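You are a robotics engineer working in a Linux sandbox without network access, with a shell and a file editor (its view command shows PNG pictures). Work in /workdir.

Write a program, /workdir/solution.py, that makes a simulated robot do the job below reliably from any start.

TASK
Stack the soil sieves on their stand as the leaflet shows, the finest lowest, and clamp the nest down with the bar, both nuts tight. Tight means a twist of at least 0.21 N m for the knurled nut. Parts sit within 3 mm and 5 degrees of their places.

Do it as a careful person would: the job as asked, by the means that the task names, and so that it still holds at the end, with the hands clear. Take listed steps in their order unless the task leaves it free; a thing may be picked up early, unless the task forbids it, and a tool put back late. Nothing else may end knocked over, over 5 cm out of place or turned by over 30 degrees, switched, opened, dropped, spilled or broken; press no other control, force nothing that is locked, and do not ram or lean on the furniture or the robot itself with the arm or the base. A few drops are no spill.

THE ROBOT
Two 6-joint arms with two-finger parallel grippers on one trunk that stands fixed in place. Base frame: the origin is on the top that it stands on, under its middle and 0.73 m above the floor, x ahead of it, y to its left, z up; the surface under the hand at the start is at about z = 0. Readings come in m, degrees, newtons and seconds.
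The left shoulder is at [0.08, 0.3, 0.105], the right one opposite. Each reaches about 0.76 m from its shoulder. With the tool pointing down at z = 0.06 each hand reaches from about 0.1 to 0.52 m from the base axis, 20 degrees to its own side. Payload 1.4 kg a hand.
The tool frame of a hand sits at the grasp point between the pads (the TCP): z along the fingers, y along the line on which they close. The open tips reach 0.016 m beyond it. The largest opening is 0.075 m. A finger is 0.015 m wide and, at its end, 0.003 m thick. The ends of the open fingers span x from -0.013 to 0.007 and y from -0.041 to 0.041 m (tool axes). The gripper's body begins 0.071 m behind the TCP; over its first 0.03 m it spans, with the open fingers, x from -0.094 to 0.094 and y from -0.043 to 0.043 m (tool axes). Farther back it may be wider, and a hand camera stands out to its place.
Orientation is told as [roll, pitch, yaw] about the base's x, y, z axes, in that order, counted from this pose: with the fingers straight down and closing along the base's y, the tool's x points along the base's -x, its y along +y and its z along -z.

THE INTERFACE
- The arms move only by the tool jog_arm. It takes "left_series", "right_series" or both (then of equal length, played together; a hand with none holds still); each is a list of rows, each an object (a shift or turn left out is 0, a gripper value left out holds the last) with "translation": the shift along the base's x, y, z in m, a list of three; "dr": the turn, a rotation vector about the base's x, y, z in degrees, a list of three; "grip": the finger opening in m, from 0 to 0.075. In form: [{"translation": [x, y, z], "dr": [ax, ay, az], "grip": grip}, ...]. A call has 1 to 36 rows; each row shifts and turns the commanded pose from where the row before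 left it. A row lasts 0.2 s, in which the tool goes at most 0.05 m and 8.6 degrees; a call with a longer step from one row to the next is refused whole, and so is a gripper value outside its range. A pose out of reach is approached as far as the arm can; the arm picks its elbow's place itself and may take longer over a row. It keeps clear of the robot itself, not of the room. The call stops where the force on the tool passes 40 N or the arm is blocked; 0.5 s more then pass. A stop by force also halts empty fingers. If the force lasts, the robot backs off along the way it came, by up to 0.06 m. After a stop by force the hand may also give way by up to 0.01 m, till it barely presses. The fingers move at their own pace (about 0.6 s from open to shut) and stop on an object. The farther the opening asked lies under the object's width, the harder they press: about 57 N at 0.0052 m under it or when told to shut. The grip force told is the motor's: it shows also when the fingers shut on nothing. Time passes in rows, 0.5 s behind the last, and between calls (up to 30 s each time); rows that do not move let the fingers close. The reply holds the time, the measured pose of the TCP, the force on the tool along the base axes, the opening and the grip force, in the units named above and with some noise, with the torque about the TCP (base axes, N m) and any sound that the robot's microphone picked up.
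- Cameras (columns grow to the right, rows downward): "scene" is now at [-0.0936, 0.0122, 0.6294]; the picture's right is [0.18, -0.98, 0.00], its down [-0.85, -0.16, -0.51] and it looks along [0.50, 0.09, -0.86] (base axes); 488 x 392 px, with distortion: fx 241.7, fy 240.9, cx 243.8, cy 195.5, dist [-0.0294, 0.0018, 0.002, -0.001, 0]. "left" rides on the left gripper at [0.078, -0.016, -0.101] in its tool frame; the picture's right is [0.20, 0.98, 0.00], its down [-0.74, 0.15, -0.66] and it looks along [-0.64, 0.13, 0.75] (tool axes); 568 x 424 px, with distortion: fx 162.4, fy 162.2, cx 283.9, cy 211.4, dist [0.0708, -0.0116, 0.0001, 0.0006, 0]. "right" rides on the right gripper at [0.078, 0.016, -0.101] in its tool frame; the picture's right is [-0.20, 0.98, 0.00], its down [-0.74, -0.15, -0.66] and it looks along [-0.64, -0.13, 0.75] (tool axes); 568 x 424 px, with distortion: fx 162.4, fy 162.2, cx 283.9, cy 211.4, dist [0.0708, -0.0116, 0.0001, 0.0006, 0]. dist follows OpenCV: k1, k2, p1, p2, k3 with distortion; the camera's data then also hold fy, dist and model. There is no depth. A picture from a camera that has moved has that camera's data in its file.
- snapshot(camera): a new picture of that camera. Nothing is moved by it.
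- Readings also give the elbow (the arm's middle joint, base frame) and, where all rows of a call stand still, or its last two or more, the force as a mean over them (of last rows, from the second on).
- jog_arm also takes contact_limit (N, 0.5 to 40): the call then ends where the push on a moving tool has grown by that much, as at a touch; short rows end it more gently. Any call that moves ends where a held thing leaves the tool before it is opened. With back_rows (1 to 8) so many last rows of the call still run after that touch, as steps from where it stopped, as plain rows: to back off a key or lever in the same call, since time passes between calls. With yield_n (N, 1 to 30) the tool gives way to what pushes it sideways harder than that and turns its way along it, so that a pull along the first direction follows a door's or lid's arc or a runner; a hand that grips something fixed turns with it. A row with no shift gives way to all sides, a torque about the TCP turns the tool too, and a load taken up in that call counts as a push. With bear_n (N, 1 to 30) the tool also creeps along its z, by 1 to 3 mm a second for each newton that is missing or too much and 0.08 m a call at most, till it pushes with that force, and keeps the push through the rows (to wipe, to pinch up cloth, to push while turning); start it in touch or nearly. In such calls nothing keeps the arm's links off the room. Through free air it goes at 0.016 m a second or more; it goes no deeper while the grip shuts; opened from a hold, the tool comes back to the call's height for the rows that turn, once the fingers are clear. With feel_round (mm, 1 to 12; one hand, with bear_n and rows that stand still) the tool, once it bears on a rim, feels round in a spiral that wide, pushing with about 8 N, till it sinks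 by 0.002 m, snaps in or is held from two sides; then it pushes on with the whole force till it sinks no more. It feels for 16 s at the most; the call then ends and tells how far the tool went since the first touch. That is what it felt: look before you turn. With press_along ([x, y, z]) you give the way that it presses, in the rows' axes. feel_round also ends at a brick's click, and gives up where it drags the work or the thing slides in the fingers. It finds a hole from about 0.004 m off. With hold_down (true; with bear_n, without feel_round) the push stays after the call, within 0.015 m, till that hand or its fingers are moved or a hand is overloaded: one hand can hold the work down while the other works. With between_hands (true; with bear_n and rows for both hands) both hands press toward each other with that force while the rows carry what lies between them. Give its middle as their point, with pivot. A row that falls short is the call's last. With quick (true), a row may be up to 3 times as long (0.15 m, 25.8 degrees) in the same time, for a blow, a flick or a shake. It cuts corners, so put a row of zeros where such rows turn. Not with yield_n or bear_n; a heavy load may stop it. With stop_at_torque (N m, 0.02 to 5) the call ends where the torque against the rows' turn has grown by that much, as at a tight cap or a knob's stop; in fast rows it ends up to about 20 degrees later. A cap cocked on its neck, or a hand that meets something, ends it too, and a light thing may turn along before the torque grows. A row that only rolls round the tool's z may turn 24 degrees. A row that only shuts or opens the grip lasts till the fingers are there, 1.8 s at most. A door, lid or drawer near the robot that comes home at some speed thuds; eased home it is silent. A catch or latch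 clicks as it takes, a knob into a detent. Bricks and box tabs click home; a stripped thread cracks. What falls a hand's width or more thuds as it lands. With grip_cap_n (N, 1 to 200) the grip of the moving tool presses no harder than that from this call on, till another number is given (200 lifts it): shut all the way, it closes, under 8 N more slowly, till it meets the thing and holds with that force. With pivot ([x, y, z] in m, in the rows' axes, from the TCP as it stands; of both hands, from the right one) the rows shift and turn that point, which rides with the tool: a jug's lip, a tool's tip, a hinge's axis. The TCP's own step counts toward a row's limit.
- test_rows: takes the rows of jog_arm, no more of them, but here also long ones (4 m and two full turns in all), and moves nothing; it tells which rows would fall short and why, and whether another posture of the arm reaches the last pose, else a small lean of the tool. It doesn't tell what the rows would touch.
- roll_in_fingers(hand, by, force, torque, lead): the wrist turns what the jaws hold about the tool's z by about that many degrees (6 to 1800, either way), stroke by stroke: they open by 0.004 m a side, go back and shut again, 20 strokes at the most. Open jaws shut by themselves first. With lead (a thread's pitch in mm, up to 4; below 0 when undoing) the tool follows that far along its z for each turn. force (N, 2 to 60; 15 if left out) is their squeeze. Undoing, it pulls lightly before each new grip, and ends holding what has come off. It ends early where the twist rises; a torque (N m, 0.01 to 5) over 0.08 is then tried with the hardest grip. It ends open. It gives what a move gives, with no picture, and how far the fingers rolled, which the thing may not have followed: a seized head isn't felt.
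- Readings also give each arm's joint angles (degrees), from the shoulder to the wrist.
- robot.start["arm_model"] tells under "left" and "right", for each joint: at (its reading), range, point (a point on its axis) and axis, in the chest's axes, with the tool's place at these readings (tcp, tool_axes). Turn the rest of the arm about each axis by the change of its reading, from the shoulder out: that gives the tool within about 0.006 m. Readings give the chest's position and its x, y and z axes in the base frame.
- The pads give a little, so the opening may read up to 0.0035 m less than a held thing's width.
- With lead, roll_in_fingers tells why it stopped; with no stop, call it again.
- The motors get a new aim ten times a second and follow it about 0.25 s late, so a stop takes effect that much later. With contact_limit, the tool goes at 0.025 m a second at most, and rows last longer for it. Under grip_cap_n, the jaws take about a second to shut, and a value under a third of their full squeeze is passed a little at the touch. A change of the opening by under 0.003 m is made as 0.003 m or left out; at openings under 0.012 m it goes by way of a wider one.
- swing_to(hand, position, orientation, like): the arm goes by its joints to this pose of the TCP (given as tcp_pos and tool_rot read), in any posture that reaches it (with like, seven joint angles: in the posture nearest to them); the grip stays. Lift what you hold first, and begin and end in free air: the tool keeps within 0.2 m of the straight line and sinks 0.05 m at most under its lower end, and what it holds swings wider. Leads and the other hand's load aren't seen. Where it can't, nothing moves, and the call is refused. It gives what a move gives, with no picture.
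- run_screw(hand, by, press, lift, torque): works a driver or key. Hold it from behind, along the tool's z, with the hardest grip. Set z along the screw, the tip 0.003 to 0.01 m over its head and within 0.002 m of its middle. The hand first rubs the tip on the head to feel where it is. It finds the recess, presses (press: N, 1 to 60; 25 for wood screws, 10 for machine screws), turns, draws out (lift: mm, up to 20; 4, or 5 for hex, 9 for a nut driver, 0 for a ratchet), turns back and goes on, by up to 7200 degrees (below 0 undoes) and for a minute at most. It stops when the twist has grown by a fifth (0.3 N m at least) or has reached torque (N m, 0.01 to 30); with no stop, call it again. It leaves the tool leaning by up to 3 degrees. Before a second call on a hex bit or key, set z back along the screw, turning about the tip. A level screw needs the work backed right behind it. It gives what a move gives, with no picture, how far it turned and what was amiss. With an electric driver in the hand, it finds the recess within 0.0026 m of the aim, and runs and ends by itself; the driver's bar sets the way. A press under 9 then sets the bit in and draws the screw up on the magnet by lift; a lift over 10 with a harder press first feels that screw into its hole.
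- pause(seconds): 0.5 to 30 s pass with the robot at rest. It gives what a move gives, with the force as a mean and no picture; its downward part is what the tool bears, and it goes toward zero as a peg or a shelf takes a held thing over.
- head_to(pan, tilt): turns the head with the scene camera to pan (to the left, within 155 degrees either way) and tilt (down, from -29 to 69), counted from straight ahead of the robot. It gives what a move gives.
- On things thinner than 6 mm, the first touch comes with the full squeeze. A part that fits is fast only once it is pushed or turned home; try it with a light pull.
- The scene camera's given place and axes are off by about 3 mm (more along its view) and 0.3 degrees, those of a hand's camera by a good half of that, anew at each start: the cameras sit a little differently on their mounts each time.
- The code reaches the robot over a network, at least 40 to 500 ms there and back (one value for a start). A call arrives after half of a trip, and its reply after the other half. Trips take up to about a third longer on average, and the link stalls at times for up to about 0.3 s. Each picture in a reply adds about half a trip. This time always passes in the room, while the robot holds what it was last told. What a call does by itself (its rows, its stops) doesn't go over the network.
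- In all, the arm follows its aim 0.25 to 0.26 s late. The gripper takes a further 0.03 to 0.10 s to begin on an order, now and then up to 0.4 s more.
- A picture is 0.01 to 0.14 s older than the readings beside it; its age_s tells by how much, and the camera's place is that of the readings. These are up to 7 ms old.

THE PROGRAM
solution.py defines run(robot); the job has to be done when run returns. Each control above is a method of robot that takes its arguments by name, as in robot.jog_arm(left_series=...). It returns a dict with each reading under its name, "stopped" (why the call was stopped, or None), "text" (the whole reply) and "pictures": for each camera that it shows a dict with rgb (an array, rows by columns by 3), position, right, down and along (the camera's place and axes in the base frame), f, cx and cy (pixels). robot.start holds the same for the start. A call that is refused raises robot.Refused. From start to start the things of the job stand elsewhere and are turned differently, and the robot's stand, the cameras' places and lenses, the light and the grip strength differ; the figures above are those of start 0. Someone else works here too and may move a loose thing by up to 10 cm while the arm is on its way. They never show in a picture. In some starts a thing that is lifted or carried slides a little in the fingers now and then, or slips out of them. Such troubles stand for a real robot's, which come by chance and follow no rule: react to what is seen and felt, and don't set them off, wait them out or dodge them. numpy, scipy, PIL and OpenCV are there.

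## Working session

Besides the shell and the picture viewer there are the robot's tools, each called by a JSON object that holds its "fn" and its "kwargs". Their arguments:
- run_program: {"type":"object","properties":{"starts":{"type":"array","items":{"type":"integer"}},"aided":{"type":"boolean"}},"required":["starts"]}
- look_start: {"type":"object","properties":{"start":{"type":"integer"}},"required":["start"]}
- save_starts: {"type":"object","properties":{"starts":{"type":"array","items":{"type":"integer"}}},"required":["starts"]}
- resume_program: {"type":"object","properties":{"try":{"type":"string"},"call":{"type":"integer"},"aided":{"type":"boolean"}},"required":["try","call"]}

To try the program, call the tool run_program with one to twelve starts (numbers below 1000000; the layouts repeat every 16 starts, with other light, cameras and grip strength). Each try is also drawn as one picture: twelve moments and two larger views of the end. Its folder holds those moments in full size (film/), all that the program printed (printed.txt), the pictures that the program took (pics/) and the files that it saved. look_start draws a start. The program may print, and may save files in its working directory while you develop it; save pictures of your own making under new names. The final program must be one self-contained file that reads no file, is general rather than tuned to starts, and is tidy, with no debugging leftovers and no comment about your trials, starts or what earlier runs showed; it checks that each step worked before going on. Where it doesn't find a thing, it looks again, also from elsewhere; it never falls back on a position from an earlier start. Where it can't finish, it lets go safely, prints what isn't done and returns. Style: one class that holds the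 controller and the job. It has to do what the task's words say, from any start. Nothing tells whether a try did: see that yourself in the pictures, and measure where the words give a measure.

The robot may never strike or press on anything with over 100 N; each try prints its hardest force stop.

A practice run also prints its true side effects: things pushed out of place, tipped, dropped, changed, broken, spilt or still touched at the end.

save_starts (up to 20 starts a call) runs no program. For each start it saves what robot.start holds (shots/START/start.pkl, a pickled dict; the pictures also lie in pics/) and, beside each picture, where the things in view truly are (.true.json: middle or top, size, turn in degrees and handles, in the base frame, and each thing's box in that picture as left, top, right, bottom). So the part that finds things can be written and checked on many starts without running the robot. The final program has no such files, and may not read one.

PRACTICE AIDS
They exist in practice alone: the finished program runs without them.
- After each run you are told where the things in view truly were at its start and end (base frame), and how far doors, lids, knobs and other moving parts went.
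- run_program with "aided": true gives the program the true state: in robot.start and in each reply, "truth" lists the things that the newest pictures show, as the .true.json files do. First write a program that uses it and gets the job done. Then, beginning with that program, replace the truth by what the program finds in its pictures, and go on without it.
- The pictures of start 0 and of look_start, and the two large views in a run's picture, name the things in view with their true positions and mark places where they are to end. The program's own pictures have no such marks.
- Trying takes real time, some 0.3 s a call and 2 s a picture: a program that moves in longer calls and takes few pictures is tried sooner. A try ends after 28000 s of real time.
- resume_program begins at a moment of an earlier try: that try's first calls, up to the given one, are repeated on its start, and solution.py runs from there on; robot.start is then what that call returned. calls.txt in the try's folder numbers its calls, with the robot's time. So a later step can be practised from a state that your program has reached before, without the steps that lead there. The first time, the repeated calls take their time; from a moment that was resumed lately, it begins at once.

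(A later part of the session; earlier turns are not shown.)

```bash
cd /workdir; cat src/a_model.py src/b_vision.py
```

```text
"""Stacks the soil sieves on their stand and clamps the nest with the bar and the two nuts.

Things are found by matching drawings of them with the pictures. Each sighting feeds a Kalman filter
that holds the places of the things and the errors of the arms' readings. Lengths are in metres and
angles in degrees; a pose is a 4 x 4 matrix, and most helpers also take whole stacks of poses.
"""
from collections import Counter
from itertools import groupby, product
from types import SimpleNamespace as Rec

import cv2
import numpy as np
from numpy.linalg import inv, norm
from scipy.sparse.csgraph import dijkstra
from scipy.spatial.transform import Rotation

# ---------------------------------------------------------------------------------------- geometry

X, Y, Z = range(3)


def shift(x=0.0, y=0.0, z=0.0):
    offset = np.stack(np.broadcast_arrays(x, y, z), -1)
    pose = np.zeros(offset.shape[:-1] + (4, 4)) + np.eye(4)
    pose[..., :3, 3] = offset
    return pose


def turn(axis, degrees):
    angle, i, j = np.radians(degrees), (axis + 1) % 3, (axis + 2) % 3
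    pose = np.zeros(np.shape(angle) + (4, 4)) + np.eye(4)
    pose[..., i, i] = pose[..., j, j] = np.cos(angle)
    pose[..., j, i], pose[..., i, j] = np.sin(angle), -np.sin(angle)
    return pose


def frame(position, rotation):
    pose = shift(*position)
    pose[:3, :3] = rotation.as_matrix()
    return pose


def placed(x, y, z, yaw, roll, pitch):
    return shift(x, y, z) @ turn(Z, yaw) @ turn(X, roll) @ turn(Y, pitch)


def carry(pose, points):
    return np.asarray(points) @ np.swapaxes(pose[..., :3, :3], -1, -2) + pose[..., None, :3, 3]


def gap(pose, origin):
    """The shift and the rotation vector (in radians) that lead from origin to pose."""
    return np.r_[pose[:3, 3] - origin[:3, 3], Rotation.from_matrix(pose[:3, :3] @ origin[:3, :3].T).as_rotvec()]


def stepped(pose, step):
    """The pose after a step as gap tells it."""
    return frame(pose[:3, 3] + step[:3], Rotation.from_rotvec(step[3:]) * Rotation.from_matrix(pose[:3, :3]))


def between(start, end, count):
    return np.array([stepped(start, gap(end, start) * share) for share in np.linspace(0, 1, count + 1)])


def spread(metres, degrees):
    """The covariance of a pose that is uncertain by so much."""
    return np.diag([metres ** 2] * 3 + [np.radians(degrees) ** 2] * 3)


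def heading(pose):
    return np.degrees(np.arctan2(pose[..., 1, 0], pose[..., 0, 0]))


def lean(pose):
    return np.degrees(np.arccos(np.clip(pose[..., 2, 2], -1, 1)))


# ----------------------------------------------------------------------------------------- the arms

SIDE = {'left': 1, 'right': -1}
OTHER = {'left': 'right', 'right': 'left'}
SHOULDER = {hand: shift(.06, .3 * side, .105) for hand, side in SIDE.items()}
LOWEST = np.array([-148, -88, 2, -88, -88, -118])
HIGHEST = np.array([148, 118, 175, 88, 88, 118])
DOWN = turn(Y, 180)
WRIST_TO_TCP = shift(.044, 0, .1663)


def links(shoulder, q):
    """The poses of upper arm, forearm, wrist and tool at the joint angles q."""
    upper = shoulder @ turn(Z, q[..., 0]) @ shift(x=.02) @ turn(Y, q[..., 1])
    fore = upper @ shift(z=.264) @ turn(Y, q[..., 2] - 90)
    wrist = fore @ shift(.245, 0, .06) @ turn(Y, q[..., 3] - 90)
    return upper, fore, wrist, wrist @ shift(z=-.074) @ turn(X, q[..., 4]) @ turn(Z, q[..., 5]) @ DOWN @ WRIST_TO_TCP


def forward(shoulder, q):
    return links(shoulder, q)[-1]


def backward(shoulder, tool):
    """The joint angles for a pose of the tool; they are NaN where it is out of reach."""
    tool = inv(shoulder) @ tool
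    x, y, z = np.moveaxis((tool @ inv(WRIST_TO_TCP))[..., :3, 3], -1, 0)
    yaw = np.arctan2(y, x)
    wrist = turn(Z, -np.degrees(yaw)) @ tool @ DOWN
    pitch = np.arctan2(wrist[..., 0, 2], wrist[..., 2, 2])
    out, up = np.hypot(x, y) - .02 + .074 * np.sin(pitch), z + .074 * np.cos(pitch)
    span, upper, fore = np.hypot(out, up), .264, np.hypot(.245, .06)
    with np.errstate(invalid='ignore'):
        lift = np.arctan2(out, up) - np.arccos((upper ** 2 + span ** 2 - fore ** 2) / (2 * upper * span))
        bend = np.arccos((span ** 2 - upper ** 2 - fore ** 2) / (2 * upper * fore)) + np.arctan2(.06, .245)
    swing, roll = np.arcsin(np.clip(-wrist[..., 1, 2], -1, 1)), np.arctan2(wrist[..., 1, 0], wrist[..., 1, 1])
    return np.degrees(np.stack([yaw, lift, bend, pitch - lift - bend + np.pi, swing, roll], -1))


def leeway(q):
    """How far the joints stay from their limits and from the stretched arm."""
    return np.nan_to_num(np.minimum(np.minimum(q - LOWEST, HIGHEST - q).min(-1), q[..., 2] - 22), nan=-99)


def weight_on(q):
    """The relative torque that gravity puts on each joint."""
    upper, fore, wrist = np.moveaxis(np.radians(np.cumsum(q[..., 1:4], -1) - [0, 104, 180]), -1, 0)
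    swing = np.radians(q[..., 4])
    hand = -np.sin(wrist) * (.3 + .7 * np.cos(swing))
    return np.stack([0 * hand, np.sin(upper) + .7 * np.cos(fore) + .3 * hand, np.cos(fore) + .4 * hand, hand,
                     -np.sin(swing) * np.cos(wrist), 0 * hand], -1)


def pointing(azimuth, tilt):
    """The tool leaning so that its fingers point towards azimuth; they close along a level line."""
    return turn(Z, azimuth) @ turn(Y, -np.asarray(tilt)) @ DOWN


def beads(*strings):
    """Spheres (x, y, z, radius), from strings of them given by the first, the last and their number."""
    return np.vstack([np.linspace(*string) for string in strings])


ARM_SPHERES = (beads(((0, 0, .03, .036), (0, 0, .264, .05), 5)),
               beads(((.04, 0, .06, .045), (.245, 0, .06, .045), 5)),
               beads(((.02, 0, -.04, .035), (.075, 0, -.074, .035), 2), ((-.015, 0, -.074, .03), (.04, 0, -.074, .035), 2)))
HAND_SPHERES = beads(*[((-.002, y, z, .013), (-.085, y, z, .013), 6) for y in (-.029, 0, .029) for z in (-.061, -.077)],
                     ((-.044, 0, -.105, .032), (-.044, 0, -.17, .035), 3), ((-.01, 0, -.12, .015), (.06, 0, -.115, .015), 4))
FINGER_SPHERES = beads(((.004, .001, .009, .004), (.001, .011, -.04, .011), 6),
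                       ((-.004, .001, .012, .004), (-.024, .003, -.017, .006), 4),
                       ((-.016, .007, -.03, .009), (-.05, .01, -.045, .011), 3),
                       ((-.038, .006, -.03, .007), (-.084, .011, -.055, .011), 4))
FINGER_SECTIONS = ((.012, .003, .008, -.004), (.016, .003, -.002, -.005), (-.015, .0075, .009, -.028),
                   (-.056, .026, .009, -.095), (-.07, .026, .01, -.097))


def hand_spheres(hand, opening):
    """The fingers' spheres and those of the rest of the hand, in the tool's frame."""
    finger = FINGER_SPHERES + [0, opening / 2, 0, 0]
    return np.vstack([finger, finger * [1, -1, 1, 1]]), np.vstack([HAND_SPHERES, [.088, -.018 * SIDE[hand], -.11, .023]])


def arm_spheres(shoulder, q):
    return np.concatenate([placed_spheres(*pair) for pair in zip(links(shoulder, q), ARM_SPHERES)], -2)


def placed_spheres(pose, spheres):
    centres = carry(pose, spheres[:, :3])
    return np.concatenate([centres, np.broadcast_to(spheres[:, 3:], centres.shape[:-1] + (1,))], -1)


# --------------------------------------------------------------------------------------- the things

PLATE_TOP, ROD_OFFSET, ROD_TOP = .018, .078, .191
RIM_RADIUS, SPIGOT, BAR_HEIGHT, NUT_HEIGHT = .05, .007, .016, .02
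SIEVES = ('blue', 'green', 'yellow', 'red')

# Red, green and blue as they look where the table is 140, 140, 140; the fourth number marks bare metal.
TABLE, BLACK, STEEL, MESH = np.array([(140, 140, 140, 0), (50, 50, 50, 0), (158, 158, 153, 1), (122, 118, 113, 0)])
PLATE, WHITE, PAPER, CARD = np.array([(197, 189, 178, 0), (215, 208, 200, 0), (250, 246, 245, 0), (125, 95, 65, 0)])
PAINT = dict(zip(SIEVES, np.array([(50, 76, 145, 0), (48, 110, 66, 0), (196, 165, 45, 0), (175, 56, 50, 0)])))


def lathe(profile, colours, x=0.0):
    """The faces of a round body with a profile of (radius, height) corners."""
    return [('wall' if a[0] == b[0] else 'disc', (x, 0.0), a, b, colour) for a, b, colour in zip(profile, profile[1:], colours)]


def shelter(radius, height):
    """The space under a round body, which lies in its shadow."""
    return [('shadow', (0.0, 0.0), (radius, height), (0, height), None)]


def block(low, high, colour):
    return [('box', (0.0, 0.0), low, high, colour)]


def raised(faces, x, y, z):
    """The same faces at another place."""
    return [(kind, xy, tuple(np.add(a, (x, y, z))), tuple(np.add(b, (x, y, z))), colour) if kind == 'box' else
            (kind, (xy[0] + x, xy[1] + y), (a[0], a[1] + z), (b[0], b[1] + z), colour)
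            for kind, xy, a, b, colour in faces]


def post(radius, bottom, top, x=0.0):
    return shift(x, 0, (bottom + top) / 2), np.array([radius, (top - bottom) / 2])


def slab(low, high):
    return shift(*np.add(low, high) / 2), np.subtract(high, low) / 2


def catalogue():
    """For each kind of thing the faces that it shows, the solids that it fills, and the ways in which it is
    sought on the table as (z, yaw, roll, pitch): as it belongs, and as it may lie after a fall."""
    def kind(faces, solids, yaws=(0,), pitch=0, fallen=(), blur=.25):
        return Rec(faces=faces, solids=solids, upright=[(0, yaw, 0, pitch) for yaw in yaws], fallen=list(fallen), blur=blur)

    def all_round(z, pitch):
        return [(z, yaw, 0, pitch) for yaw in range(0, 360, 20)]

    spigot = [(.0443, 0), (.0443, SPIGOT), (RIM_RADIUS, SPIGOT)]
    stand = block((-.1, -.0678, .0013), (.1, .0678, .017), PLATE)
    stand += lathe([(.0527, PLATE_TOP), (.0527, .025), (.0575, .025), (.0575, PLATE_TOP)], [BLACK * 1.2] * 3)
    bar = block((-.096, -.019, .0004), (.096, .019, .0156), STEEL)
    bar += lathe([(.0125, BAR_HEIGHT + 1e-5), (0, BAR_HEIGHT + 1e-5)], [STEEL * .5])
    for x in (-ROD_OFFSET, ROD_OFFSET):
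        stand += lathe([(.004, .022), (.004, ROD_TOP), (0, ROD_TOP)], [STEEL] * 2, x)
        bar += lathe([(.0049, BAR_HEIGHT + 1e-5), (0, BAR_HEIGHT + 1e-5)], [BLACK], x)
    sieve = spigot + [(RIM_RADIUS, .035), (.0474, .035), (.0474, .0102), (.0432, .0102), (0, .0102)]
    return dict(
        {name: kind(lathe(sieve, [paint, paint, paint, .85 * paint, .6 * paint, .42 * paint, MESH]) + shelter(.0499, SPIGOT),
                    [post(RIM_RADIUS, 0, .035)], fallen=[(.035, 0, 0, 180)])
         for name, paint in PAINT.items()},
        stand=kind(stand, [slab((-.1, -.068, 0), (.1, .068, PLATE_TOP)), post(.057, 0, .025),
                           post(.004, 0, ROD_TOP, -ROD_OFFSET), post(.004, 0, ROD_TOP, ROD_OFFSET)], range(0, 180, 12)),
        pan=kind(lathe([(RIM_RADIUS, 0), (RIM_RADIUS, .03), (.0475, .03), (.0475, .0045), (0, .0045)],
                       [.95 * WHITE, WHITE, 1.05 * WHITE, .86 * WHITE]), [post(RIM_RADIUS, 0, .03)], fallen=[(.03, 0, 0, 180)]),
        lid=kind(lathe(spigot + [(RIM_RADIUS, .0108), (.0106, .0108), (.0106, .0327), (0, .0327)],
                       [WHITE, WHITE, .9 * WHITE, WHITE, BLACK, BLACK]) + shelter(.0499, SPIGOT), [post(RIM_RADIUS, 0, .011), post(.0105, .011, .033)]),
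        bar=kind(bar, [slab((-.096, -.019, 0), (.096, .019, BAR_HEIGHT))], range(0, 180, 6)),
        nut=kind(lathe([(.0087, 0), (.0087, .0065), (.0162, .0065), (.0162, NUT_HEIGHT), (.0042, NUT_HEIGHT), (0, NUT_HEIGHT)],
                       [.9 * BLACK] * 4 + [.2 * BLACK]) + lathe([(.0087, 0), (.0055, 0), (0, 0)], [.9 * BLACK, .2 * BLACK]),
                 [post(.016, 0, NUT_HEIGHT)], fallen=[(NUT_HEIGHT, 0, 0, 180), *all_round(.0162, 90)]),
        leaflet=kind(block((0, -.21, 0), (.002, .21, .305), PAPER),
                     [slab((-.003, -.21, 0), (.003, .21, .306)), (turn(Y, -30) @ shift(.16, 0, .12), np.array([.03, .21, .12]))],
                     (-6, 0, 6), 30, blur=3),
        packet=kind(block((-.055, -.08, 0), (.055, .06, .05), WHITE) + block((-.055, .06, 0), (.055, .08, .05), CARD),
                    [slab((-.055, -.08, 0), (.055, .08, .05))], range(0, 360, 20), blur=3))


KINDS = catalogue()

# For each part: where the TCP grips it (off its middle, above its foot), the fingers' opening, the height of
# its seat on the stand, and how far it sinks into that seat.
HANDLING = {name: Rec(aside=.0488, height=.031, opening=.026, seat=PLATE_TOP + .023 + .028 * i, depth=SPIGOT)
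            for i, name in enumerate(SIEVES)}
HANDLING.update(pan=Rec(aside=.0488, height=.027, opening=.026, seat=PLATE_TOP, depth=.0085),
                lid=Rec(aside=0, height=.0295, opening=.044, seat=PLATE_TOP + .135, depth=SPIGOT),
                bar=Rec(aside=0, height=.0185, opening=.06, seat=PLATE_TOP + .146, depth=ROD_TOP - PLATE_TOP - .146),
                nut=Rec(aside=0, height=.0195, opening=.05, seat=ROD_TOP - .004, depth=.004))
BAR_TOP, PITCH = HANDLING['bar'].seat + BAR_HEIGHT, .00125
TABLE_TOP = slab((-1, -1, -.1), (1, 1, 0))
FIXTURES = [slab((.745, -1, 0), (1, 1, 1)), post(.06, 0, .06), (turn(Y, -12) @ shift(z=.35), np.array([.045, .35]))]
FIXTURES += [(shift(*shoulder[:2, 3]) @ pose, size) for shoulder in SHOULDER.values()
             for pose, size in (slab((-.035, -.1, 0), (.035, .1, .01)), post(.05, 0, .1))]


def distance(spheres, solids):
    """The least distance between spheres and solids, which are cylinders or boxes with their half sizes."""
    least = np.full(spheres.shape[:-2], 1.0)
    for pose, size in solids:
        local = abs((spheres[..., :3] - pose[:3, 3]) @ pose[:3, :3])
        if len(size) == 2:
            local = np.stack([np.hypot(local[..., 0], local[..., 1]), local[..., 2]], -1)
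        excess = local - size
        signed = norm(np.maximum(excess, 0), axis=-1) + np.minimum(excess.max(-1), 0)
        least = np.minimum(least, (signed - spheres[..., 3]).min(-1))
    return least


def cover(solids):
    """Small spheres over the top and the bottom of solids."""
    spheres = []
    for pose, size in solids:
        half = size[[0, -2]]
        points = np.array(list(product(*[np.linspace(-h, h, int(h / .009) + 2) for h in half], (-size[-1], size[-1]))))
        if len(size) == 2:
            points[:, :2] *= (abs(points[:, :2]).max(1) / np.maximum(norm(points[:, :2], axis=1), 1e-9))[:, None]
        spheres.append(np.c_[carry(pose, points), np.zeros(len(points))])
    return np.vstack(spheres)


# ------------------------------------------------------------------------------------------- vision

def view_of(picture):
    rgb = picture['rgb'].astype(np.float32)
    axes = Rotation.from_matrix(np.array([picture['right'], picture['down'], picture['along']]).T)
    return Rec(pose=frame(picture['position'], axes), dist=np.array(picture['dist'], float),
               lens=np.array([[picture['f'], 0, picture['cx']], [0, picture['fy'], picture['cy']], [0, 0, 1]]),
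               fine=cv2.GaussianBlur(rgb, (0, 0), .6), soft=cv2.GaussianBlur(rgb, (0, 0), 1.3),
               hidden=np.zeros(rgb.shape[:2], np.uint8))


def project(view, points):
    depth = np.maximum(points[..., 2], 1e-3)
    x, y = points[..., 0] / depth, points[..., 1] / depth
    r = np.minimum(x * x + y * y, 5)
    k1, k2, p1, p2, k3 = view.dist
    return np.stack([view.lens[0, 0] * (x * k + 2 * p1 * x * y + p2 * (r + 2 * x * x)) + view.lens[0, 2],
                     view.lens[1, 1] * (y * k + p1 * (r + 2 * y * y) + 2 * p2 * x * y) + view.lens[1, 2]], -1)


def rays(view, pixels):
    flat = cv2.undistortPointsIter(pixels.reshape(-1, 1, 2), view.lens, view.dist, None, None, (3, 20, 1e-9))[:, 0]
    return np.c_[flat, np.ones(len(flat))]


def sample(image, pixels):
    pixels = pixels.astype(np.float32)
    return cv2.remap(image, pixels[..., 0], pixels[..., 1], cv2.INTER_LINEAR, borderMode=cv2.BORDER_REPLICATE)


def in_sight(view, points):
    """Which of these points lie in the picture and not behind the robot."""
    pixels, size = project(view, points), np.array(view.hidden.shape[::-1])
    column, row = np.moveaxis(np.clip(pixels, 0, size - 1).astype(int), -1, 0)
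    return (pixels > 3).all(-1) & (pixels < size - 4).all(-1) & (points[..., 2] > .01) & (view.hidden[row, column] == 0)


def hide(view, corners):
    """Marks the part of the picture that a convex piece of the robot covers."""
    outline = cv2.convexHull(np.clip(project(view, corners), -4000, 4000).round().astype(np.int32))
    cv2.fillConvexPoly(view.hidden, outline, 1)
    cv2.polylines(view.hidden, [outline], True, 1, 7)


def cast(bodies, directions):
    """For rays from the camera: how far they go, and the colour, the face and whether it is bare metal."""
    count = len(directions)
    seen = Rec(depth=np.full(count, 9.), colour=np.zeros((count, 3)) + TABLE[:3],
               face=np.full(count, -1), metal=np.zeros(count, bool))

    def hit(depth, valid, colour, shade, face):
        valid = valid & (depth > 0) & (depth < seen.depth)
        if valid.any():
            seen.depth[valid], seen.face[valid], seen.metal[valid] = depth[valid], face, colour[3] > 0
            seen.colour[valid] = shade * colour[:3]

    number, shadows = 0, []
    with np.errstate(all='ignore'):
        for faces, pose in bodies:
            eye, way = inv(pose)[:3, 3], directions @ pose[:3, :3]
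            level = (way[:, :2] ** 2).sum(1)
            for kind, xy, a, b, colour in faces:
                number += 3
                off = eye[:2] - xy
                if kind == 'disc':
                    depth = (a[1] - eye[2]) / way[:, 2]
                    radius = np.hypot(*(off + depth[:, None] * way[:, :2]).T)
                    hit(depth, (radius - a[0]) * (radius - b[0]) <= 0, colour, 1, number)
                elif kind == 'wall':
                    along = way[:, :2] @ off
                    root = np.sqrt(along ** 2 - level * (off @ off - a[0] ** 2))
                    for side, depth in enumerate([(-along - root) / level, (root - along) / level]):
                        height = eye[2] + depth * way[:, 2]
                        hit(depth, (height - a[1]) * (height - b[1]) <= 0, colour, (.85, .7)[side], number + side)
                elif kind == 'shadow':
                    shadows.append((eye - (*xy, a[1]), way, a[0]))
                else:
                    low, high = (a - eye) / way, (b - eye) / way
                    entries = np.minimum(low, high)
                    depth = entries.max(1)
                    for axis, shade in enumerate((.78, .78, 1)):
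                        hit(depth, (depth < np.maximum(low, high).min(1)) & (entries[:, axis] == depth), colour, shade, number + axis)
    shaded = np.zeros(count, bool)
    for eye, way, radius in shadows:
        x, y, z = (eye + seen.depth[:, None] * way).T
        shaded |= (np.hypot(x, y) < radius) & (z < 1e-4) & (z > -.06)
    seen.colour[shaded] *= .35
    return seen


def edge_points(faces, eye, pitch):
    """Points on the edges and silhouettes of faces, about pitch radians apart, and the edges' directions."""
    points, ways, circles = [], [], set()

    def count(length, place, least):
        return int(np.clip(length / (pitch * norm(place - eye)), least, 120))

    def line(a, b):
        a, b = np.array(a, float), np.array(b, float)
        n = count(norm(b - a), (a + b) / 2, 1)
        points.append(a + (np.arange(n)[:, None] + .5) / n * (b - a))
        ways.append(np.tile((b - a) / norm(b - a), (n, 1)))

    for kind, xy, a, b, _ in faces:
        if kind == 'box':
            for corner, axis in product(product(*zip(a, b)), range(3)):
                if corner[axis] == a[axis]:
                    line(corner, np.where(np.arange(3) == axis, b, corner))
            continue
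        for radius, height in (a, b):
            if kind != 'shadow' and radius > 0 and (xy, radius, height) not in circles:
                circles.add((xy, radius, height))
                t = np.linspace(0, 2 * np.pi, count(2 * np.pi * radius, np.array([*xy, height]), 10), endpoint=False)
                points.append(np.c_[radius * np.cos(t), radius * np.sin(t), 0 * t] + [*xy, height])
                ways.append(np.c_[-np.sin(t), np.cos(t), 0 * t])
        if kind == 'wall':
            off = eye[:2] - xy
            for t in np.arctan2(off[1], off[0]) + np.arccos(min(1, a[0] / norm(off))) * np.array([-1, 1]):
                foot = xy + a[0] * np.array([np.cos(t), np.sin(t)])
                line([*foot, a[1]], [*foot, b[1]])
    return np.vstack(points), np.vstack(ways)


def outline(view, faces, pose, others, spacing=3):
    """The edges that the picture should show of a thing, each with the change of colour across it."""
    points, ways = edge_points(faces, inv(pose)[:3, 3], spacing / view.lens[0, 0])
    shown = in_sight(view, carry(pose, points))
    if shown.sum() < 8:
        return None
    points, ways = points[shown], ways[shown]
    places = carry(pose, points)
    pixels, ranges = project(view, places), norm(places, axis=1)
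    normals = (project(view, carry(pose, points + 1e-4 * ways)) - pixels) @ [[0, 1], [-1, 0]]
    normals /= np.maximum(norm(normals, axis=1), 1e-12)[:, None]
    seen = cast([(faces, pose), *others],
                np.vstack([places / ranges[:, None], rays(view, np.vstack([pixels + .6 * normals, pixels - .6 * normals]))]))
    on, ahead, behind = np.arange(3 * len(points)).reshape(3, -1)
    change = seen.colour[ahead] - seen.colour[behind]
    chroma = change - change.mean(1, keepdims=True)
    coloured = norm(chroma, axis=1) > 45
    metal = (seen.metal[ahead] | seen.metal[behind]) & (norm(change, axis=1) < 120) & ~coloured
    keep = (seen.depth[on] > ranges - .0006) & (seen.face[ahead] != seen.face[behind]) & (metal | (norm(change, axis=1) > 20))
    if keep.sum() < 8:
        return None
    change[coloured], change[metal] = (chroma + .5 * (change - chroma))[coloured], 23
    contrast = norm(change[keep], axis=1)
    return Rec(points=points[keep], pixels=pixels[keep], normals=normals[keep], metal=metal[keep],
               change=change[keep] / contrast[:, None], weight=np.clip(contrast / 80, .3, 1))


def nearest_edges(view, edges, reach):
    """How many pixels off each expected edge the picture has one, and how sure that is."""
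    offsets = np.arange(-reach - 1, reach + 1.01, .25)
    profile = (sample(view.fine, edges.pixels[:, None] + offsets[:, None] * edges.normals[:, None]) * edges.change[:, None]).sum(2)
    slope, offsets = profile[:, 4:] - profile[:, :-4], offsets[3:-3]
    slope = np.where(edges.metal[:, None], abs(slope), slope)
    before, here, after = slope[:, :-2], slope[:, 1:-1], slope[:, 2:]
    merit = ((here >= after) & (here > before)) * np.clip(here, 0, 30) * np.exp(-.5 * (offsets / (.6 * reach)) ** 2)
    best = np.arange(len(merit)), merit.argmax(1)
    offset = offsets[best[1]] + .125 * (before - after)[best] / np.minimum((before - 2 * here + after)[best], -1e-6)
    sure = np.clip((here[best] - 3) / 12, 0, 1) * (merit[best] > 0)
    return np.where(sure > 0, offset, 0), sure


def refine(view, faces, pose, guess, covariance, others):
    """Draws a pose onto the nearest edges of the picture."""
    prior = inv(covariance)
    for reach in (3, 2, 1.5):
        edges = outline(view, faces, pose, others)
        if edges is None:
            return None
        offset, sure = nearest_edges(view, edges, reach)
        goal = edges.pixels + offset[:, None] * edges.normals
        for _ in range(4):
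            places = carry(pose, edges.points)
            pixels = project(view, places)
            miss = ((goal - pixels) * edges.normals).sum(1)
            slope = ((project(view, places + 1e-5 * np.eye(3)[:, None]) - pixels) * edges.normals).sum(2).T / 1e-5
            slope = np.c_[slope, np.cross(places - pose[:3, 3], slope)]
            weight = 2 * sure * edges.weight / (1 + (miss / (.3 * reach)) ** 2)
            information = slope.T @ (slope * weight[:, None])
            pose = stepped(pose, np.linalg.solve(information + prior, slope.T @ (weight * miss) - prior @ gap(pose, guess)))
    return Rec(pose=pose, information=information, surprise=gap(pose, guess) @ prior @ gap(pose, guess),
               score=np.average(sure * np.exp(-miss ** 2), weights=edges.weight), evidence=edges.weight.sum())


def fit(view, faces, guess, covariance, others=()):
    """The pose before the camera in which the faces best match the picture, or None if they are out of sight."""
    edges = outline(view, faces, guess, others, 5)
    if edges is None:
        return None
    random, root = np.random.default_rng(0), np.linalg.cholesky(covariance)
    few = random.permutation(len(edges.points))[:160]
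    arms, across, weight = edges.points[few] @ guess[:3, :3].T, 1.5 * edges.normals[few], edges.weight[few]

    def merit(draws):
        steps = draws @ root.T
        turned = arms @ Rotation.from_rotvec(steps[:, 3:]).as_matrix().transpose(0, 2, 1)
        pixels = project(view, turned + (guess[:3, 3] + steps[:, :3])[:, None])
        slope = ((sample(view.soft, pixels + across) - sample(view.soft, pixels - across)) * edges.change[few]).sum(2)
        slope = np.where(edges.metal[few], .6 * abs(slope), slope)
        return np.tanh(slope / (40 * weight)) @ weight / weight.sum() - .003 * (draws ** 2).sum(1)

    draws = np.vstack([np.zeros(6), 1.1 * random.normal(size=(1200, 6))])
    draws = draws[np.argsort(-merit(draws))[:20]]
    for scale in (.5, .35, .25, .18, .12, .08, .05):
        nearby = draws[:, None] + scale * random.normal(size=(len(draws), 25, 6)) * (np.arange(25) > 0)[:, None]
        draws = nearby[np.arange(len(draws)), merit(nearby.reshape(-1, 6)).reshape(len(draws), -1).argmax(1)]
    fits = [refine(view, faces, stepped(guess, root @ draw), guess, covariance, others)
            for draw in (np.zeros(6), *draws[np.argsort(-merit(draws))[[0, 3]]])]
    return max(filter(None, fits), key=lambda found: found.score - .003 * found.surprise, default=None)


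CELL = .003
GRID = np.stack(np.meshgrid(np.arange(-.05, .85, CELL), np.arange(-.95, .95, CELL), 0, indexing='ij'), -1)[:, :, 0]
VIVID = 2.5 * np.eye(3) - .5


def top_view(view, eye, known):
    """The picture laid onto the table top, as its difference from the bare table, with the known things left out."""
    points = carry(inv(eye), GRID)
    image, valid = sample(view.fine, project(view, points)), in_sight(view, points) & (GRID[..., 0] < .74)
    coarse = points[1::3, 1::3]
    taken = (cast(known, coarse.reshape(-1, 3)).face >= 0).reshape(coarse.shape[:2]).astype(np.uint8)
    valid &= cv2.resize(cv2.dilate(taken, np.ones((2, 2))), valid.shape[::-1]) == 0
    small, usable = image[::4, ::4], (valid & (abs(GRID[..., 1]) < .7))[::4, ::4]
    if usable.sum() < 30:
        return Rec(image=0 * image, valid=0 * valid)
    table = overall = np.median(small[usable], 0) + 1
    for tolerance, blur in ((.15, 12), (.1, 8), (.07, 6)):
        bare = (usable * np.exp(-((small / table - 1) ** 2).mean(2) / tolerance ** 2)).astype(np.float32)[..., None]
        table = ((cv2.GaussianBlur(small * bare, (0, 0), blur) + 1e-3 * overall)
                 / (cv2.GaussianBlur(bare, (0, 0), blur)[..., None] + 1e-3))
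    return Rec(image=(image / cv2.resize(table, valid.shape[::-1]) - 1) @ VIVID * valid[..., None], valid=valid)


def spot(top, eye, kind, rests, low, high):
    """The places between the corners low and high that look most like a thing in one of its rests, best first."""
    size = max(norm(pose[:2, 3]) + norm(size[:-1]) for pose, size in kind.solids)
    half = int(size / CELL) + 14
    tile = int(np.clip(eye[2, 3] * .2 / CELL, 10, 40)) * (1 if len(rests) == 1 else 2)
    pad = half + tile
    image = cv2.copyMakeBorder(top.image.astype(np.float32), *[pad] * 4, cv2.BORDER_CONSTANT)
    power, valid = (image ** 2).sum(2), np.pad(top.valid, pad).astype(np.float32)
    window = GRID[:2 * half + 1, :2 * half + 1] - GRID[half, half]
    first, last = ((np.clip([low, high], (0, -.75), (.72, .75)) - GRID[0, 0, :2]) / CELL).astype(int)
    found = []
    for i, j in product(range(first[0], last[0], tile), range(first[1], last[1], tile)):
        area = np.s_[i + tile:i + 2 * pad, j + tile:j + 2 * pad]
        if power[area].sum() < 1:
            continue
        middle = GRID[0, 0] + CELL * np.array([i + tile // 2, j + tile // 2, 0])
        directions = carry(inv(eye), window + middle).reshape(-1, 3)
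        for rest in rests:
            seen = cast([(kind.faces, inv(eye) @ placed(*middle[:2], *rest))], directions)
            body = (seen.face >= 0).reshape(window.shape[:2]).astype(np.float32)
            shadow = .3 * cv2.GaussianBlur(body, (0, 0), 3) * (1 - body)
            model = (seen.colour.reshape(window.shape) / TABLE[:3] - 1) @ VIVID - shadow[..., None]
            mask = cv2.dilate(body, cv2.getStructuringElement(cv2.MORPH_ELLIPSE, (9, 9)))
            model = cv2.GaussianBlur(model.astype(np.float32), (0, 0), .8) * mask[..., None]
            energy, relief = (model ** 2).sum(2), model - mask[..., None] * model.sum((0, 1)) / (mask.sum() + 1)
            shared, there, expected, contrast = (cv2.matchTemplate(a[area], b, cv2.TM_CCORR) for a, b in
                                                 ((image, model), (power, mask), (valid, energy), (image, relief)))
            merit = 2 * shared / (there + .7 * expected + .3 * energy.sum() + 1e-6)
            merit *= np.clip(3 * contrast / ((relief ** 2).sum() + 1e-6), 0, 1)
            for _ in range(2):
                cell = np.unravel_index(merit.argmax(), merit.shape)
                found.append((merit[cell], *(GRID[0, 0, :2] + CELL * np.add((i, j), cell)), *rest))
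                cv2.circle(merit, (int(cell[1]), int(cell[0])), 12, 0, -1)
    best = []
    for merit, *place in sorted(found, reverse=True):
        free = distance(np.array([[*place[:2], .01, 0]]), FIXTURES) > .012
        if merit > .5 and free and all(norm(np.subtract(place[:2], other[:2])) > .03 for other in best):
            best.append(place)
    return best[:6]
```

```bash
cd /workdir; cat src/c_control.py
```

```text
# ------------------------------------------------------------------------------ controller and job

# The filter's state starts with 30 numbers for each arm: the offsets of its joints, their play, their sag under
# gravity, and the seats of its camera and its shoulder. Then come the scene camera's seat, and x, y, z, yaw, roll
# and pitch of each thing: on the table, or in the stand's frame once it is mounted.
ARM_ERRORS = np.r_[1, 1, 1.5, 2.5, 3.5, 4, [.08] * 3, [.12] * 3, [.5] * 6, [.0017] * 3, [.0035] * 3, .01, .01, .004, [.009] * 3]
SCENE_ERRORS = np.r_[.003, .003, .005, [.006] * 3]
SLOTS = {'left': np.arange(30), 'right': np.arange(30, 60), 'scene': np.arange(60, 66)}
NAMES = ('leaflet', 'stand', 'packet', 'lid', *SIEVES, 'pan', 'nut 1', 'nut 2', 'bar')
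HOVER, TWIST = .04, .4
PARKED = np.array([0., -35, 80, 55, 0, 0])
BALL = np.array([way / norm(way) for way in product((-1, 0, 1), repeat=3) if any(way)])


class SieveJob:
    """Drives the robot through the job. A step that goes wrong raises RuntimeError, and is then tried anew."""

    def __init__(self, robot):
        self.robot, self.now = robot, robot.start
        self.random = np.random.default_rng(0)
        self.things = {name: Rec(name=name, kind=KINDS[name.split()[0]], handling=HANDLING.get(name.split()[0]),
                                 slots=66 + 6 * i + np.arange(6), known=False, fallen=False, mounted=False, seated=False,
                                 rod=0, down=False, tight=False)
                       for i, name in enumerate(NAMES)}
        self.stand = self.things['stand']
        self.stack = [self.things[name] for name in ('pan', *SIEVES, 'lid', 'bar')]
        self.nuts = [self.things['nut 1'], self.things['nut 2']]
        self.covariance = np.diag(np.r_[ARM_ERRORS, ARM_ERRORS, SCENE_ERRORS, np.zeros(6 * len(NAMES))] ** 2)
        self.state = np.zeros(len(self.covariance))
        self.mounts = {hand: inv(self.reading(hand)) @ view_of(robot.start['pictures'][hand]).pose for hand in SIDE}
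        self.last_seen_from = {hand: backward(SHOULDER[hand], self.reading(hand)) for hand in SIDE}
        self.aims = {hand: self.reading(hand) for hand in SIDE}
        self.loads = dict.fromkeys(SIDE)
        self.surveyed = False
        self.twist = TWIST

    # ------------------------------------------------------------------------------ where things are

    def reading(self, hand):
        return frame(self.now[f'{hand}_tcp_pos'], Rotation.from_euler('xyz', self.now[f'{hand}_tool_rot'], degrees=True)) @ DOWN

    def opening(self, hand):
        return self.now[f'{hand}_gripper_width']

    def joint_errors(self, hand, q, state=None):
        offset, play, sag = (self.state if state is None else state)[SLOTS[hand][:18]].reshape(3, 6)
        return offset + play + sag * weight_on(q)

    def joints(self, hand):
        """The true joint angles."""
        q = backward(SHOULDER[hand], self.reading(hand))
        return q + self.joint_errors(hand, q)

    def as_read(self, hand, q):
        return q - self.joint_errors(hand, q - self.joint_errors(hand, q))

    def shoulder(self, hand, state=None):
        return stepped(SHOULDER[hand], (self.state if state is None else state)[SLOTS[hand][24:]])

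    def tool(self, hand, q=None):
        """The true pose of the tool, now or at the true joint angles q."""
        return forward(self.shoulder(hand), self.joints(hand) if q is None else q)

    def posture(self, hand, tool):
        return backward(self.shoulder(hand), tool)

    def mount(self, hand, state=None):
        return stepped(self.mounts[hand], (self.state if state is None else state)[SLOTS[hand][18:24]])

    def eye(self, view, state=None):
        """The true pose of the camera that took a picture."""
        state = self.state if state is None else state
        if view.camera == 'scene':
            return view.pose @ stepped(np.eye(4), state[SLOTS['scene']])
        q = view.q + self.joint_errors(view.camera, view.q, state)
        return forward(self.shoulder(view.camera, state), q) @ self.mount(view.camera, state)

    def pose(self, thing, state=None):
        pose = placed(*(self.state if state is None else state)[thing.slots])
        return self.pose(self.stand, state) @ pose if thing.mounted else pose

    def hold(self, hand):
        """The pose of the held part in the tool's frame."""
        return self.mount(hand) @ self.loads[hand].pose

    def assume(self, thing, place, doubt, mounted=False):
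        """Takes a thing to lie at a place, give or take doubt. Unless it is mounted or has fallen, it lies flat."""
        thing.known, thing.mounted = True, mounted
        self.state[thing.slots] = place
        self.covariance[thing.slots] = self.covariance[:, thing.slots] = 0
        self.loosen(thing, doubt, doubt * (mounted or thing.fallen) / 2)

    def loosen(self, thing, across, up):
        size, has_heading = thing.kind.solids[0][1][0], len(thing.kind.upright) > 1 or self.state[thing.slots[5]] % 180
        turning = np.degrees(np.array([1.6 * across * bool(has_heading), up, up]) / size)
        self.covariance[thing.slots, thing.slots] += np.square([across, across, up, *turning])

    def lose(self, thing):
        thing.known = thing.mounted = thing.seated = thing.down = thing.tight = False

    def standing(self, but=()):
        return [thing for thing in self.things.values() if thing.known and not any(thing is other for other in but)]

    def nest(self):
        return [thing for thing in self.standing() if thing.mounted]

    # --------------------------------------------------------------------------------------- looking

    def look(self, camera):
        view = view_of(self.robot.snapshot(camera=camera)['pictures'][camera])
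        view.camera = camera
        if camera in SIDE:
            view.q = backward(SHOULDER[camera], view.pose @ inv(self.mounts[camera]))
            self.forget_play(camera, view.q)
            self.hide_fingers(view)
        to_camera = inv(self.eye(view))
        for hand in SIDE.keys() - {camera}:
            spheres = np.vstack([arm_spheres(self.shoulder(hand), self.joints(hand)),
                                 placed_spheres(self.tool(hand), np.vstack(hand_spheres(hand, self.opening(hand))))])
            for *centre, radius in placed_spheres(to_camera, spheres):
                if centre[2] > 1.5 * radius:
                    hide(view, centre + 1.1 * radius * BALL)
        return view

    def forget_play(self, hand, q):
        """A joint that has moved lies anew within its play."""
        kept, slots = np.exp(-abs(q - self.last_seen_from[hand]) / 8 - .03), SLOTS[hand][6:12]
        self.state[slots] *= kept
        self.covariance[slots] *= kept[:, None]
        self.covariance[:, slots] *= kept
        self.covariance[slots, slots] += (1 - kept ** 2) * ARM_ERRORS[6:12] ** 2
        self.last_seen_from[hand] = q

    def hide_fingers(self, view):
        to_camera, half = inv(self.mount(view.camera)), self.opening(view.camera) / 2
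        pieces = [[(x, side * (half + y), z) for z, thickness, *edges in sections for x in edges for y in (0, thickness)]
                  for side in (-1, 1) for sections in (FINGER_SECTIONS[:3], FINGER_SECTIONS[2:])]
        pieces += [product((.01, -.097), (-.045, .045), (-.064, -.09)), product((-.015, -.05), (-.03, .03), (-.09, -.17))]
        for corners in pieces:
            hide(view, carry(to_camera, list(corners)))

    def bodies(self, view, but=()):
        """The faces and the pose before the camera of all that is known."""
        to_camera = inv(self.eye(view))
        bodies = [(thing.kind.faces, to_camera @ self.pose(thing)) for thing in self.standing(but)]
        return bodies + [(load.thing.kind.faces, to_camera @ self.tool(hand) @ self.hold(hand))
                         for hand, load in self.loads.items() if load and not any(load.thing is other for other in but)]

    def expect(self, view, thing, state):
        """Where a thing should lie before the camera, and how that depends on the state."""
        pose = inv(self.eye(view, state)) @ self.pose(thing, state)
        slopes = np.zeros((6, len(state)))
        for slot in {*SLOTS[view.camera], *thing.slots, *self.stand.slots}:
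            nudged = state + 1e-6 * (np.arange(len(state)) == slot)
            slopes[:, slot] = gap(inv(self.eye(view, nudged)) @ self.pose(thing, nudged), pose) / 1e-6
        return pose, slopes

    def match(self, view, thing):
        """The best match of a thing with a picture near its place, or None if too little of it would show.
        The stand is matched together with the parts that are seated on it."""
        parts = [part for part in self.nest() if part.seated and thing is self.stand]
        faces = thing.kind.faces + [face for part in parts for face in raised(part.kind.faces, *self.state[part.slots[:3]])]
        guess, slopes = self.expect(view, thing, self.state)
        doubt = 1.5 * slopes @ self.covariance @ slopes.T + spread(.0008, .4)
        found = fit(view, faces, guess, doubt, self.bodies(view, [thing, *parts]))
        if found is None or found.evidence < 12:
            return None
        found.guess, found.doubt = guess, doubt
        return found

    def sight(self, view, thing):
        """Whether a thing is at its place, or None if the picture can't tell. What is seen goes into the filter."""
        found = self.match(view, thing)
        if found is None:
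            return None
        if found.score < .45 or found.surprise > 25:
            return False
        place, size = found.guess[:3, 3], thing.kind.solids[0][1][:2].max()
        blur = thing.kind.blur * norm(place) / view.lens[0, 0]
        noise = spread(blur, np.degrees(blur / size))
        noise[:3, :3] += np.outer(place, place) * (blur / size) ** 2
        pull, state = np.linalg.solve(found.doubt, gap(found.pose, found.guess)), self.state
        for _ in range(3):
            guess, slopes = self.expect(view, thing, state)
            news = found.information @ (gap(found.pose, guess) + slopes @ (state - self.state)) + pull
            gain = self.covariance @ slopes.T @ inv(np.eye(6) + found.information @ (noise + slopes @ self.covariance @ slopes.T))
            state = self.state + gain @ news
        covariance = self.covariance - gain @ found.information @ slopes @ self.covariance
        self.state, self.covariance = state, (covariance + covariance.T) / 2
        return True

    def candidates(self, view, thing, near, reach, rests):
        """The places within reach of a point where a picture may show a thing."""
        eye = self.eye(view)
        top = top_view(view, eye, self.bodies(view, [thing] + (self.nest() if thing is self.stand else [])))
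        places = [place for rest in rests for place in spot(top, eye, thing.kind, rest, near - reach, near + reach)]
        return [place for place in places if view.camera == 'scene' or norm(place[:2] - eye[:2, 3]) < .4]

    def seek(self, view, thing, reach):
        """Searches a picture for a thing, within reach of where it was last thought to be."""
        last, rests = self.state[thing.slots], [thing.kind.upright]
        if thing.fallen:
            rests += [list(group) for _, group in groupby(thing.kind.fallen, lambda rest: rest[3])]
        state, covariance, before = self.state.copy(), self.covariance.copy(), dict(vars(thing))
        best, best_place = .55, None
        for place in self.candidates(view, thing, last[:2], reach, rests):
            if thing is self.stand and before['known']:
                place[3] += 180 * round((last[3] - place[3]) / 180)
            self.assume(thing, place, .006)
            found = self.match(view, thing)
            if found and found.score - .003 * found.surprise > best:
                best, best_place = found.score - .003 * found.surprise, place
        if best_place:
            self.assume(thing, best_place, .006)
            if self.sight(view, thing):
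                return True
        self.state, self.covariance = state, covariance
        vars(thing).update(before)
        return False

    def check_stand(self, view):
        """Makes sure of the stand. If it is not quite where it should be, both it and the arm are doubted."""
        if self.sight(view, self.stand) is False:
            slots = SLOTS[view.camera]
            self.covariance[slots, slots] += (ARM_ERRORS / 4) ** 2
            self.loosen(self.stand, .004, 0)
            if not self.sight(view, self.stand):
                raise RuntimeError('the stand is not as it was')

    def review(self, view, reach=.8, but=()):
        """Checks the loose things that a picture shows within reach, and follows those that have been moved."""
        place = self.eye(view)[:3, 3]
        near = [thing for thing in self.standing(but) if not thing.mounted and norm(self.pose(thing)[:3, 3] - place) < reach]
        for thing in [thing for thing in near if self.sight(view, thing) is False]:
            self.seek(view, thing, .14)

    def viewpoint(self, hand, target, span, unlike=()):
        """Joint angles in free air from which the hand's camera sees a point, as unlike some others as can be."""
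        outward = np.degrees(np.arctan2(*(target - SHOULDER[hand][:3, 3])[1::-1]))
        azimuth, tilt, roll = self.random.uniform((-55, 0, -35), (55, 55, 35), (400, 3)).T
        cameras = pointing(outward + azimuth, tilt) @ turn(Z, roll) @ self.mount(hand)
        askew = self.random.uniform(-.4, .4, (400, 3)) * (1, 1, 0) + (0, 0, 1)
        cameras[:, :3, 3] = target - span * np.einsum('nij,nj->ni', cameras[:, :3, :3], askew)
        q = self.posture(hand, cameras @ inv(self.mount(hand)))
        q = q[self.leeway(hand, q) > 5]
        room = self.clearance(hand, q)
        if not len(q) or room.max() < .025:
            return None
        novelty = np.min([norm(q - other, axis=1) for other in unlike] + [np.full(len(q), 70)], 0)
        return q[np.argmax(np.minimum(room, .06) * 2000 + novelty)]

    def look_at(self, hand, target, span, unlike=()):
        q = self.viewpoint(hand, np.array(target, float), span, unlike)
        if q is None:
            return None
        self.travel(hand, q)
        return self.look(hand)

    def find(self, thing):
        """Searches for a thing: with the scene camera, on the stand, and with the hands' cameras. What has
        fallen is then looked at from close by, to see how it lies."""
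        self.lose(thing)
        self.park_both()
        for pan in (0, 35, -35):
            self.turn_head(pan)
            view = self.look('scene')
            if not thing.fallen and self.seek(view, thing, 2):
                return
            places = self.candidates(view, thing, np.zeros(2), 2, [thing.kind.upright]) if thing.fallen else []
            if any(self.inspect(thing, *place[:2], .08) for place in places[:3]):
                return
            if pan == 0 and thing.fallen and self.find_on_stand(thing):
                return
        for side, (x, y) in product((-1, 1), ((.45, .05), (.2, .1), (.55, .3), (.35, .35), (.45, .55), (.2, .5))):
            if self.inspect(thing, x, y * side, .25) and self.inspect(thing, *self.state[thing.slots[:2]], .08):
                return
        self.lose(thing)
        raise RuntimeError(f'the {thing.name} is not to be found')

    def inspect(self, thing, x, y, reach):
        """Looks for a thing round a point of the table with the nearer hand that can."""
        self.state[thing.slots[:2]] = x, y
        for hand in sorted(SIDE, key=lambda hand: -y * SIDE[hand]):
            self.park(OTHER[hand])
            view = self.look_at(hand, (x, y, 0), .12 + .8 * reach + thing.kind.solids[0][1][0])
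            if view:
                return self.seek(view, thing, reach)
        return False

    def find_on_stand(self, part):
        """Looks whether a part has fallen onto its seat."""
        for hand in SIDE:
            self.park(OTHER[hand])
            view = self.look_at(hand, self.seat(part)[:3, 3], .2)
            if view:
                self.sight(view, self.stand)
                self.assume(part, (part.rod * ROD_OFFSET, 0, part.handling.seat + .004, 0, 0, 0), .012, True)
                if self.sight(view, part):
                    return True
                self.lose(part)
        return False

    def turn_head(self, pan):
        if norm(np.subtract(self.now['head pan, tilt'], (pan, 56))) > 1:
            self.now = self.robot.head_to(pan=pan, tilt=56)

    def watch(self, view):
        """Finds how the held part lies in the fingers; tells whether it is still there. Once it has been seen
        there, it can only slide and swing between the pads."""
        load, to_camera = self.loads[view.camera], inv(self.mount(view.camera))
        axes = np.kron(np.eye(2), to_camera[:3, :3])
        axes[:3, 3:] = np.cross(to_camera[:3, :3].T, load.pose[:3, 3] - to_camera[:3, 3]).T
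        across, skew = (.0001, .002) if load.seen else (.0012, .02)
        for slide, swing in ((.001, .02), (.004, .12)):
            slip = axes @ np.diag(np.square([slide, across, slide, skew, swing, skew])) @ axes.T
            found = fit(view, load.thing.kind.faces, load.pose, slip, self.bodies(view, [load.thing]))
            if found and found.score > .45 and found.surprise < 16:
                if found.surprise > 1 or not load.seen:
                    load.pose, load.seen = found.pose, True
                return True
        return False

    # ---------------------------------------------------------------------------------------- moving

    def leeway(self, hand, q):
        return np.minimum(leeway(self.as_read(hand, q)), leeway(q) + 2)

    def solids(self, touching=()):
        """What stands in the way. Of things that may be touched, only the stand's rods count."""
        solids = []
        for thing in self.standing():
            first = 2 * any(thing is other for other in touching)
            solids += [(self.pose(thing) @ pose, size) for pose, size in thing.kind.solids[first:]]
        sides = [self.state[thing.slots[1]] for thing in self.standing()]
        walls = [slab((-1, max([.46] + sides) + .13, 0), (1, 2, 1)), slab((-1, -2, 0), (1, min([-.46] + sides) - .16, 1))]
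        return solids + FIXTURES + walls + ([] if touching else [TABLE_TOP])

    def clearance(self, hand, q, opening=None, load=None, touching=()):
        """The room around the arm at each of the joint angles q. The load is a thing with its pose in the tool's
        frame; it and the fingers may come up to the table and to other things if they are touching these."""
        if load is None and self.loads[hand]:
            load = self.loads[hand].thing, self.hold(hand)
        fingers, body = hand_spheres(hand, self.opening(hand) if opening is None else opening)
        if load:
            fingers = np.vstack([fingers, placed_spheres(load[1], cover(load[0].kind.solids))])
        tool, other = self.tool(hand, q), OTHER[hand]
        body = np.concatenate([placed_spheres(tool, body), arm_spheres(self.shoulder(hand), q)[..., 3:, :]], -2)
        knots = [*arm_spheres(self.shoulder(other), self.joints(other))[::2, :3], *carry(self.tool(other), [(0, 0, -.04), (0, 0, -.13)])]
        other_arm = [(shift(*centre), np.array([.09, .09])) for centre in knots]
        return np.minimum(distance(body, self.solids() + other_arm),
                          distance(placed_spheres(tool, fingers), self.solids(touching) + other_arm))

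    def route(self, hand, goal, opening):
        """A short and roomy path of joint angles to the goal, over waypoints whose legs are checked as needed."""
        def strain(q, room):
            tipped = lean(self.tool(hand, q) @ self.hold(hand)) if self.loads[hand] else 0
            height = self.tool(hand, q)[:, 2, 3] - .08
            awkward = np.where(height < 0, height / .02, height / .08 * bool(self.loads[hand]))
            return 1 + (np.maximum(.03 - room, 0) / .008) ** 2 + awkward ** 2 + (tipped / 12) ** 2

        def shortest(nodes, neighbours):
            lengths = norm((nodes[:, None] - nodes) * (7, 7, 5, 3, 3, 2), axis=2) / 1000
            near = lengths.argsort().argsort() <= neighbours
            strains = strain(nodes, self.clearance(hand, nodes, opening))
            costs, checked = np.where(near | near.T, lengths * np.sqrt(np.outer(strains, strains)) + .02, np.inf), set()
            while len(checked) < 1000:
                total, previous = dijkstra(costs, indices=0, return_predecessors=True)
                if np.isinf(total[-1]):
                    break
                path = [len(nodes) - 1]
                while path[0]:
                    path.insert(0, previous[path[0]])
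                legs = set(zip(path, path[1:])) - checked
                if not legs:
                    return nodes[path]
                for i, j in legs:
                    q = np.linspace(nodes[i], nodes[j], int(lengths[i, j] / .012) + 3)
                    room = self.clearance(hand, q, opening)
                    costs[i, j] = lengths[i, j] * strain(q, room).mean() + .02 if room.min() > least else np.inf
                checked |= legs
            raise RuntimeError(f'there is no free way for the {hand} hand')

        start = self.joints(hand)
        ends = np.array([start, goal])
        least = min(.005, self.clearance(hand, ends, opening).min() - .002)
        bearing, out, up = np.array(list(product(np.radians(range(0, 360, 30)), (.06, .13), (.005, .05)))).T
        escapes = np.vstack([shift(out * np.cos(bearing), out * np.sin(bearing), up), shift(z=[.02, .05, .1])])
        mixed = self.tool(hand, start + self.random.random((300, 1)) * (goal - start))
        mixed = shift(*self.random.uniform((-.17, -.15, 0), (.1, .15, .2), (300, 3)).T) @ mixed
        nodes = self.posture(hand, np.vstack([mixed, *(escapes @ end for end in self.tool(hand, ends))]))
        nodes = nodes[self.leeway(hand, nodes) > 2]
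        nodes = nodes[self.clearance(hand, nodes, opening) > .008]
        return shortest(shortest(np.vstack([start, nodes, goal]), 30), len(nodes))

    def jog(self, hand, rows, **options):
        """Plays rows, and tells why they were stopped, if they were."""
        for first in range(0, len(rows), 36):
            self.now = self.robot.jog_arm(**{f'{hand}_series': rows[first:first + 36]}, **options)
            why = self.now['stopped'] or next((text for key, text in self.now.items() if 'out of reach' in key), None)
            if why:
                self.aims[hand] = self.reading(hand)
                return why
        return None

    def follow(self, hand, path, grip=None, **options):
        """Leads the tool through a path of true joint angles. Half of what the soft joints left undone of the
        last move is made up for; the rest is friction, which comes and goes."""
        poses = [between(self.reading(hand), self.aims[hand], 2)[1], *forward(SHOULDER[hand], self.as_read(hand, path))]
        steps = [gap(b, a) for a, b in zip(poses, poses[1:])]
        rows = [{'translation': step[:3].tolist(), 'dr': np.degrees(step[3:]).tolist()} for step in steps]
        if grip is not None:
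            rows[0]['grip'] = grip
        self.aims[hand] = poses[-1]
        return self.jog(hand, rows + [{}], **options)

    def travel(self, hand, goal, grip=None):
        """Goes to the true joint angles of the goal, round whatever is in the way."""
        corners = self.route(hand, goal, max(grip or 0, self.opening(hand)))
        fine = np.vstack([np.linspace(a, b, 61)[1:] for a, b in zip(corners, corners[1:])])
        poses = self.tool(hand, np.vstack([corners[0], fine]))
        steps = np.array([gap(b, a) for a, b in zip(poses, poses[1:])])
        pace = np.clip(.012 + .4 * self.clearance(hand, fine), .012, .035)
        clock = np.cumsum(np.maximum(norm(steps[:, :3], axis=1) / pace, np.degrees(norm(steps[:, 3:], axis=1)) / (200 * pace)))
        ticks = np.linspace(0, clock[-1], int(clock[-1]) + 2)[1:]
        if why := self.follow(hand, np.array([np.interp(ticks, clock, angles) for angles in fine.T]).T, grip):
            raise RuntimeError(f'the {hand} arm was stopped: {why}')

    def park(self, hand):
        if abs(self.joints(hand) - PARKED).max() > 12:
            self.travel(hand, PARKED)

    def park_both(self):
        for hand in SIDE:
            self.park(hand)

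    def move(self, hand, goal, pace=.008, **options):
        """Takes the tool straight to a true pose, and tells why it was stopped, if it was."""
        step = gap(goal, self.tool(hand))
        count = int(max(norm(step[:3]) / pace, np.degrees(norm(step[3:])) / 5)) + 1
        path = self.posture(hand, between(self.tool(hand), goal, count)[1:])
        if self.leeway(hand, path).min() < -2:
            raise RuntimeError(f'the place is out of the {hand} arm\'s reach')
        return self.follow(hand, path, **options)

    def reach(self, hand, goal, within):
        """Moves to a true pose, again if it takes that to get there."""
        for _ in range(3):
            miss = gap(goal, self.tool(hand))
            if max(norm(miss[:3]), .06 * norm(miss[3:])) > within and (why := self.move(hand, goal)):
                raise RuntimeError(f'the {hand} arm was stopped: {why}')

    def grip(self, hand, opening, **options):
        self.jog(hand, [{'grip': float(opening)}], **options)
```

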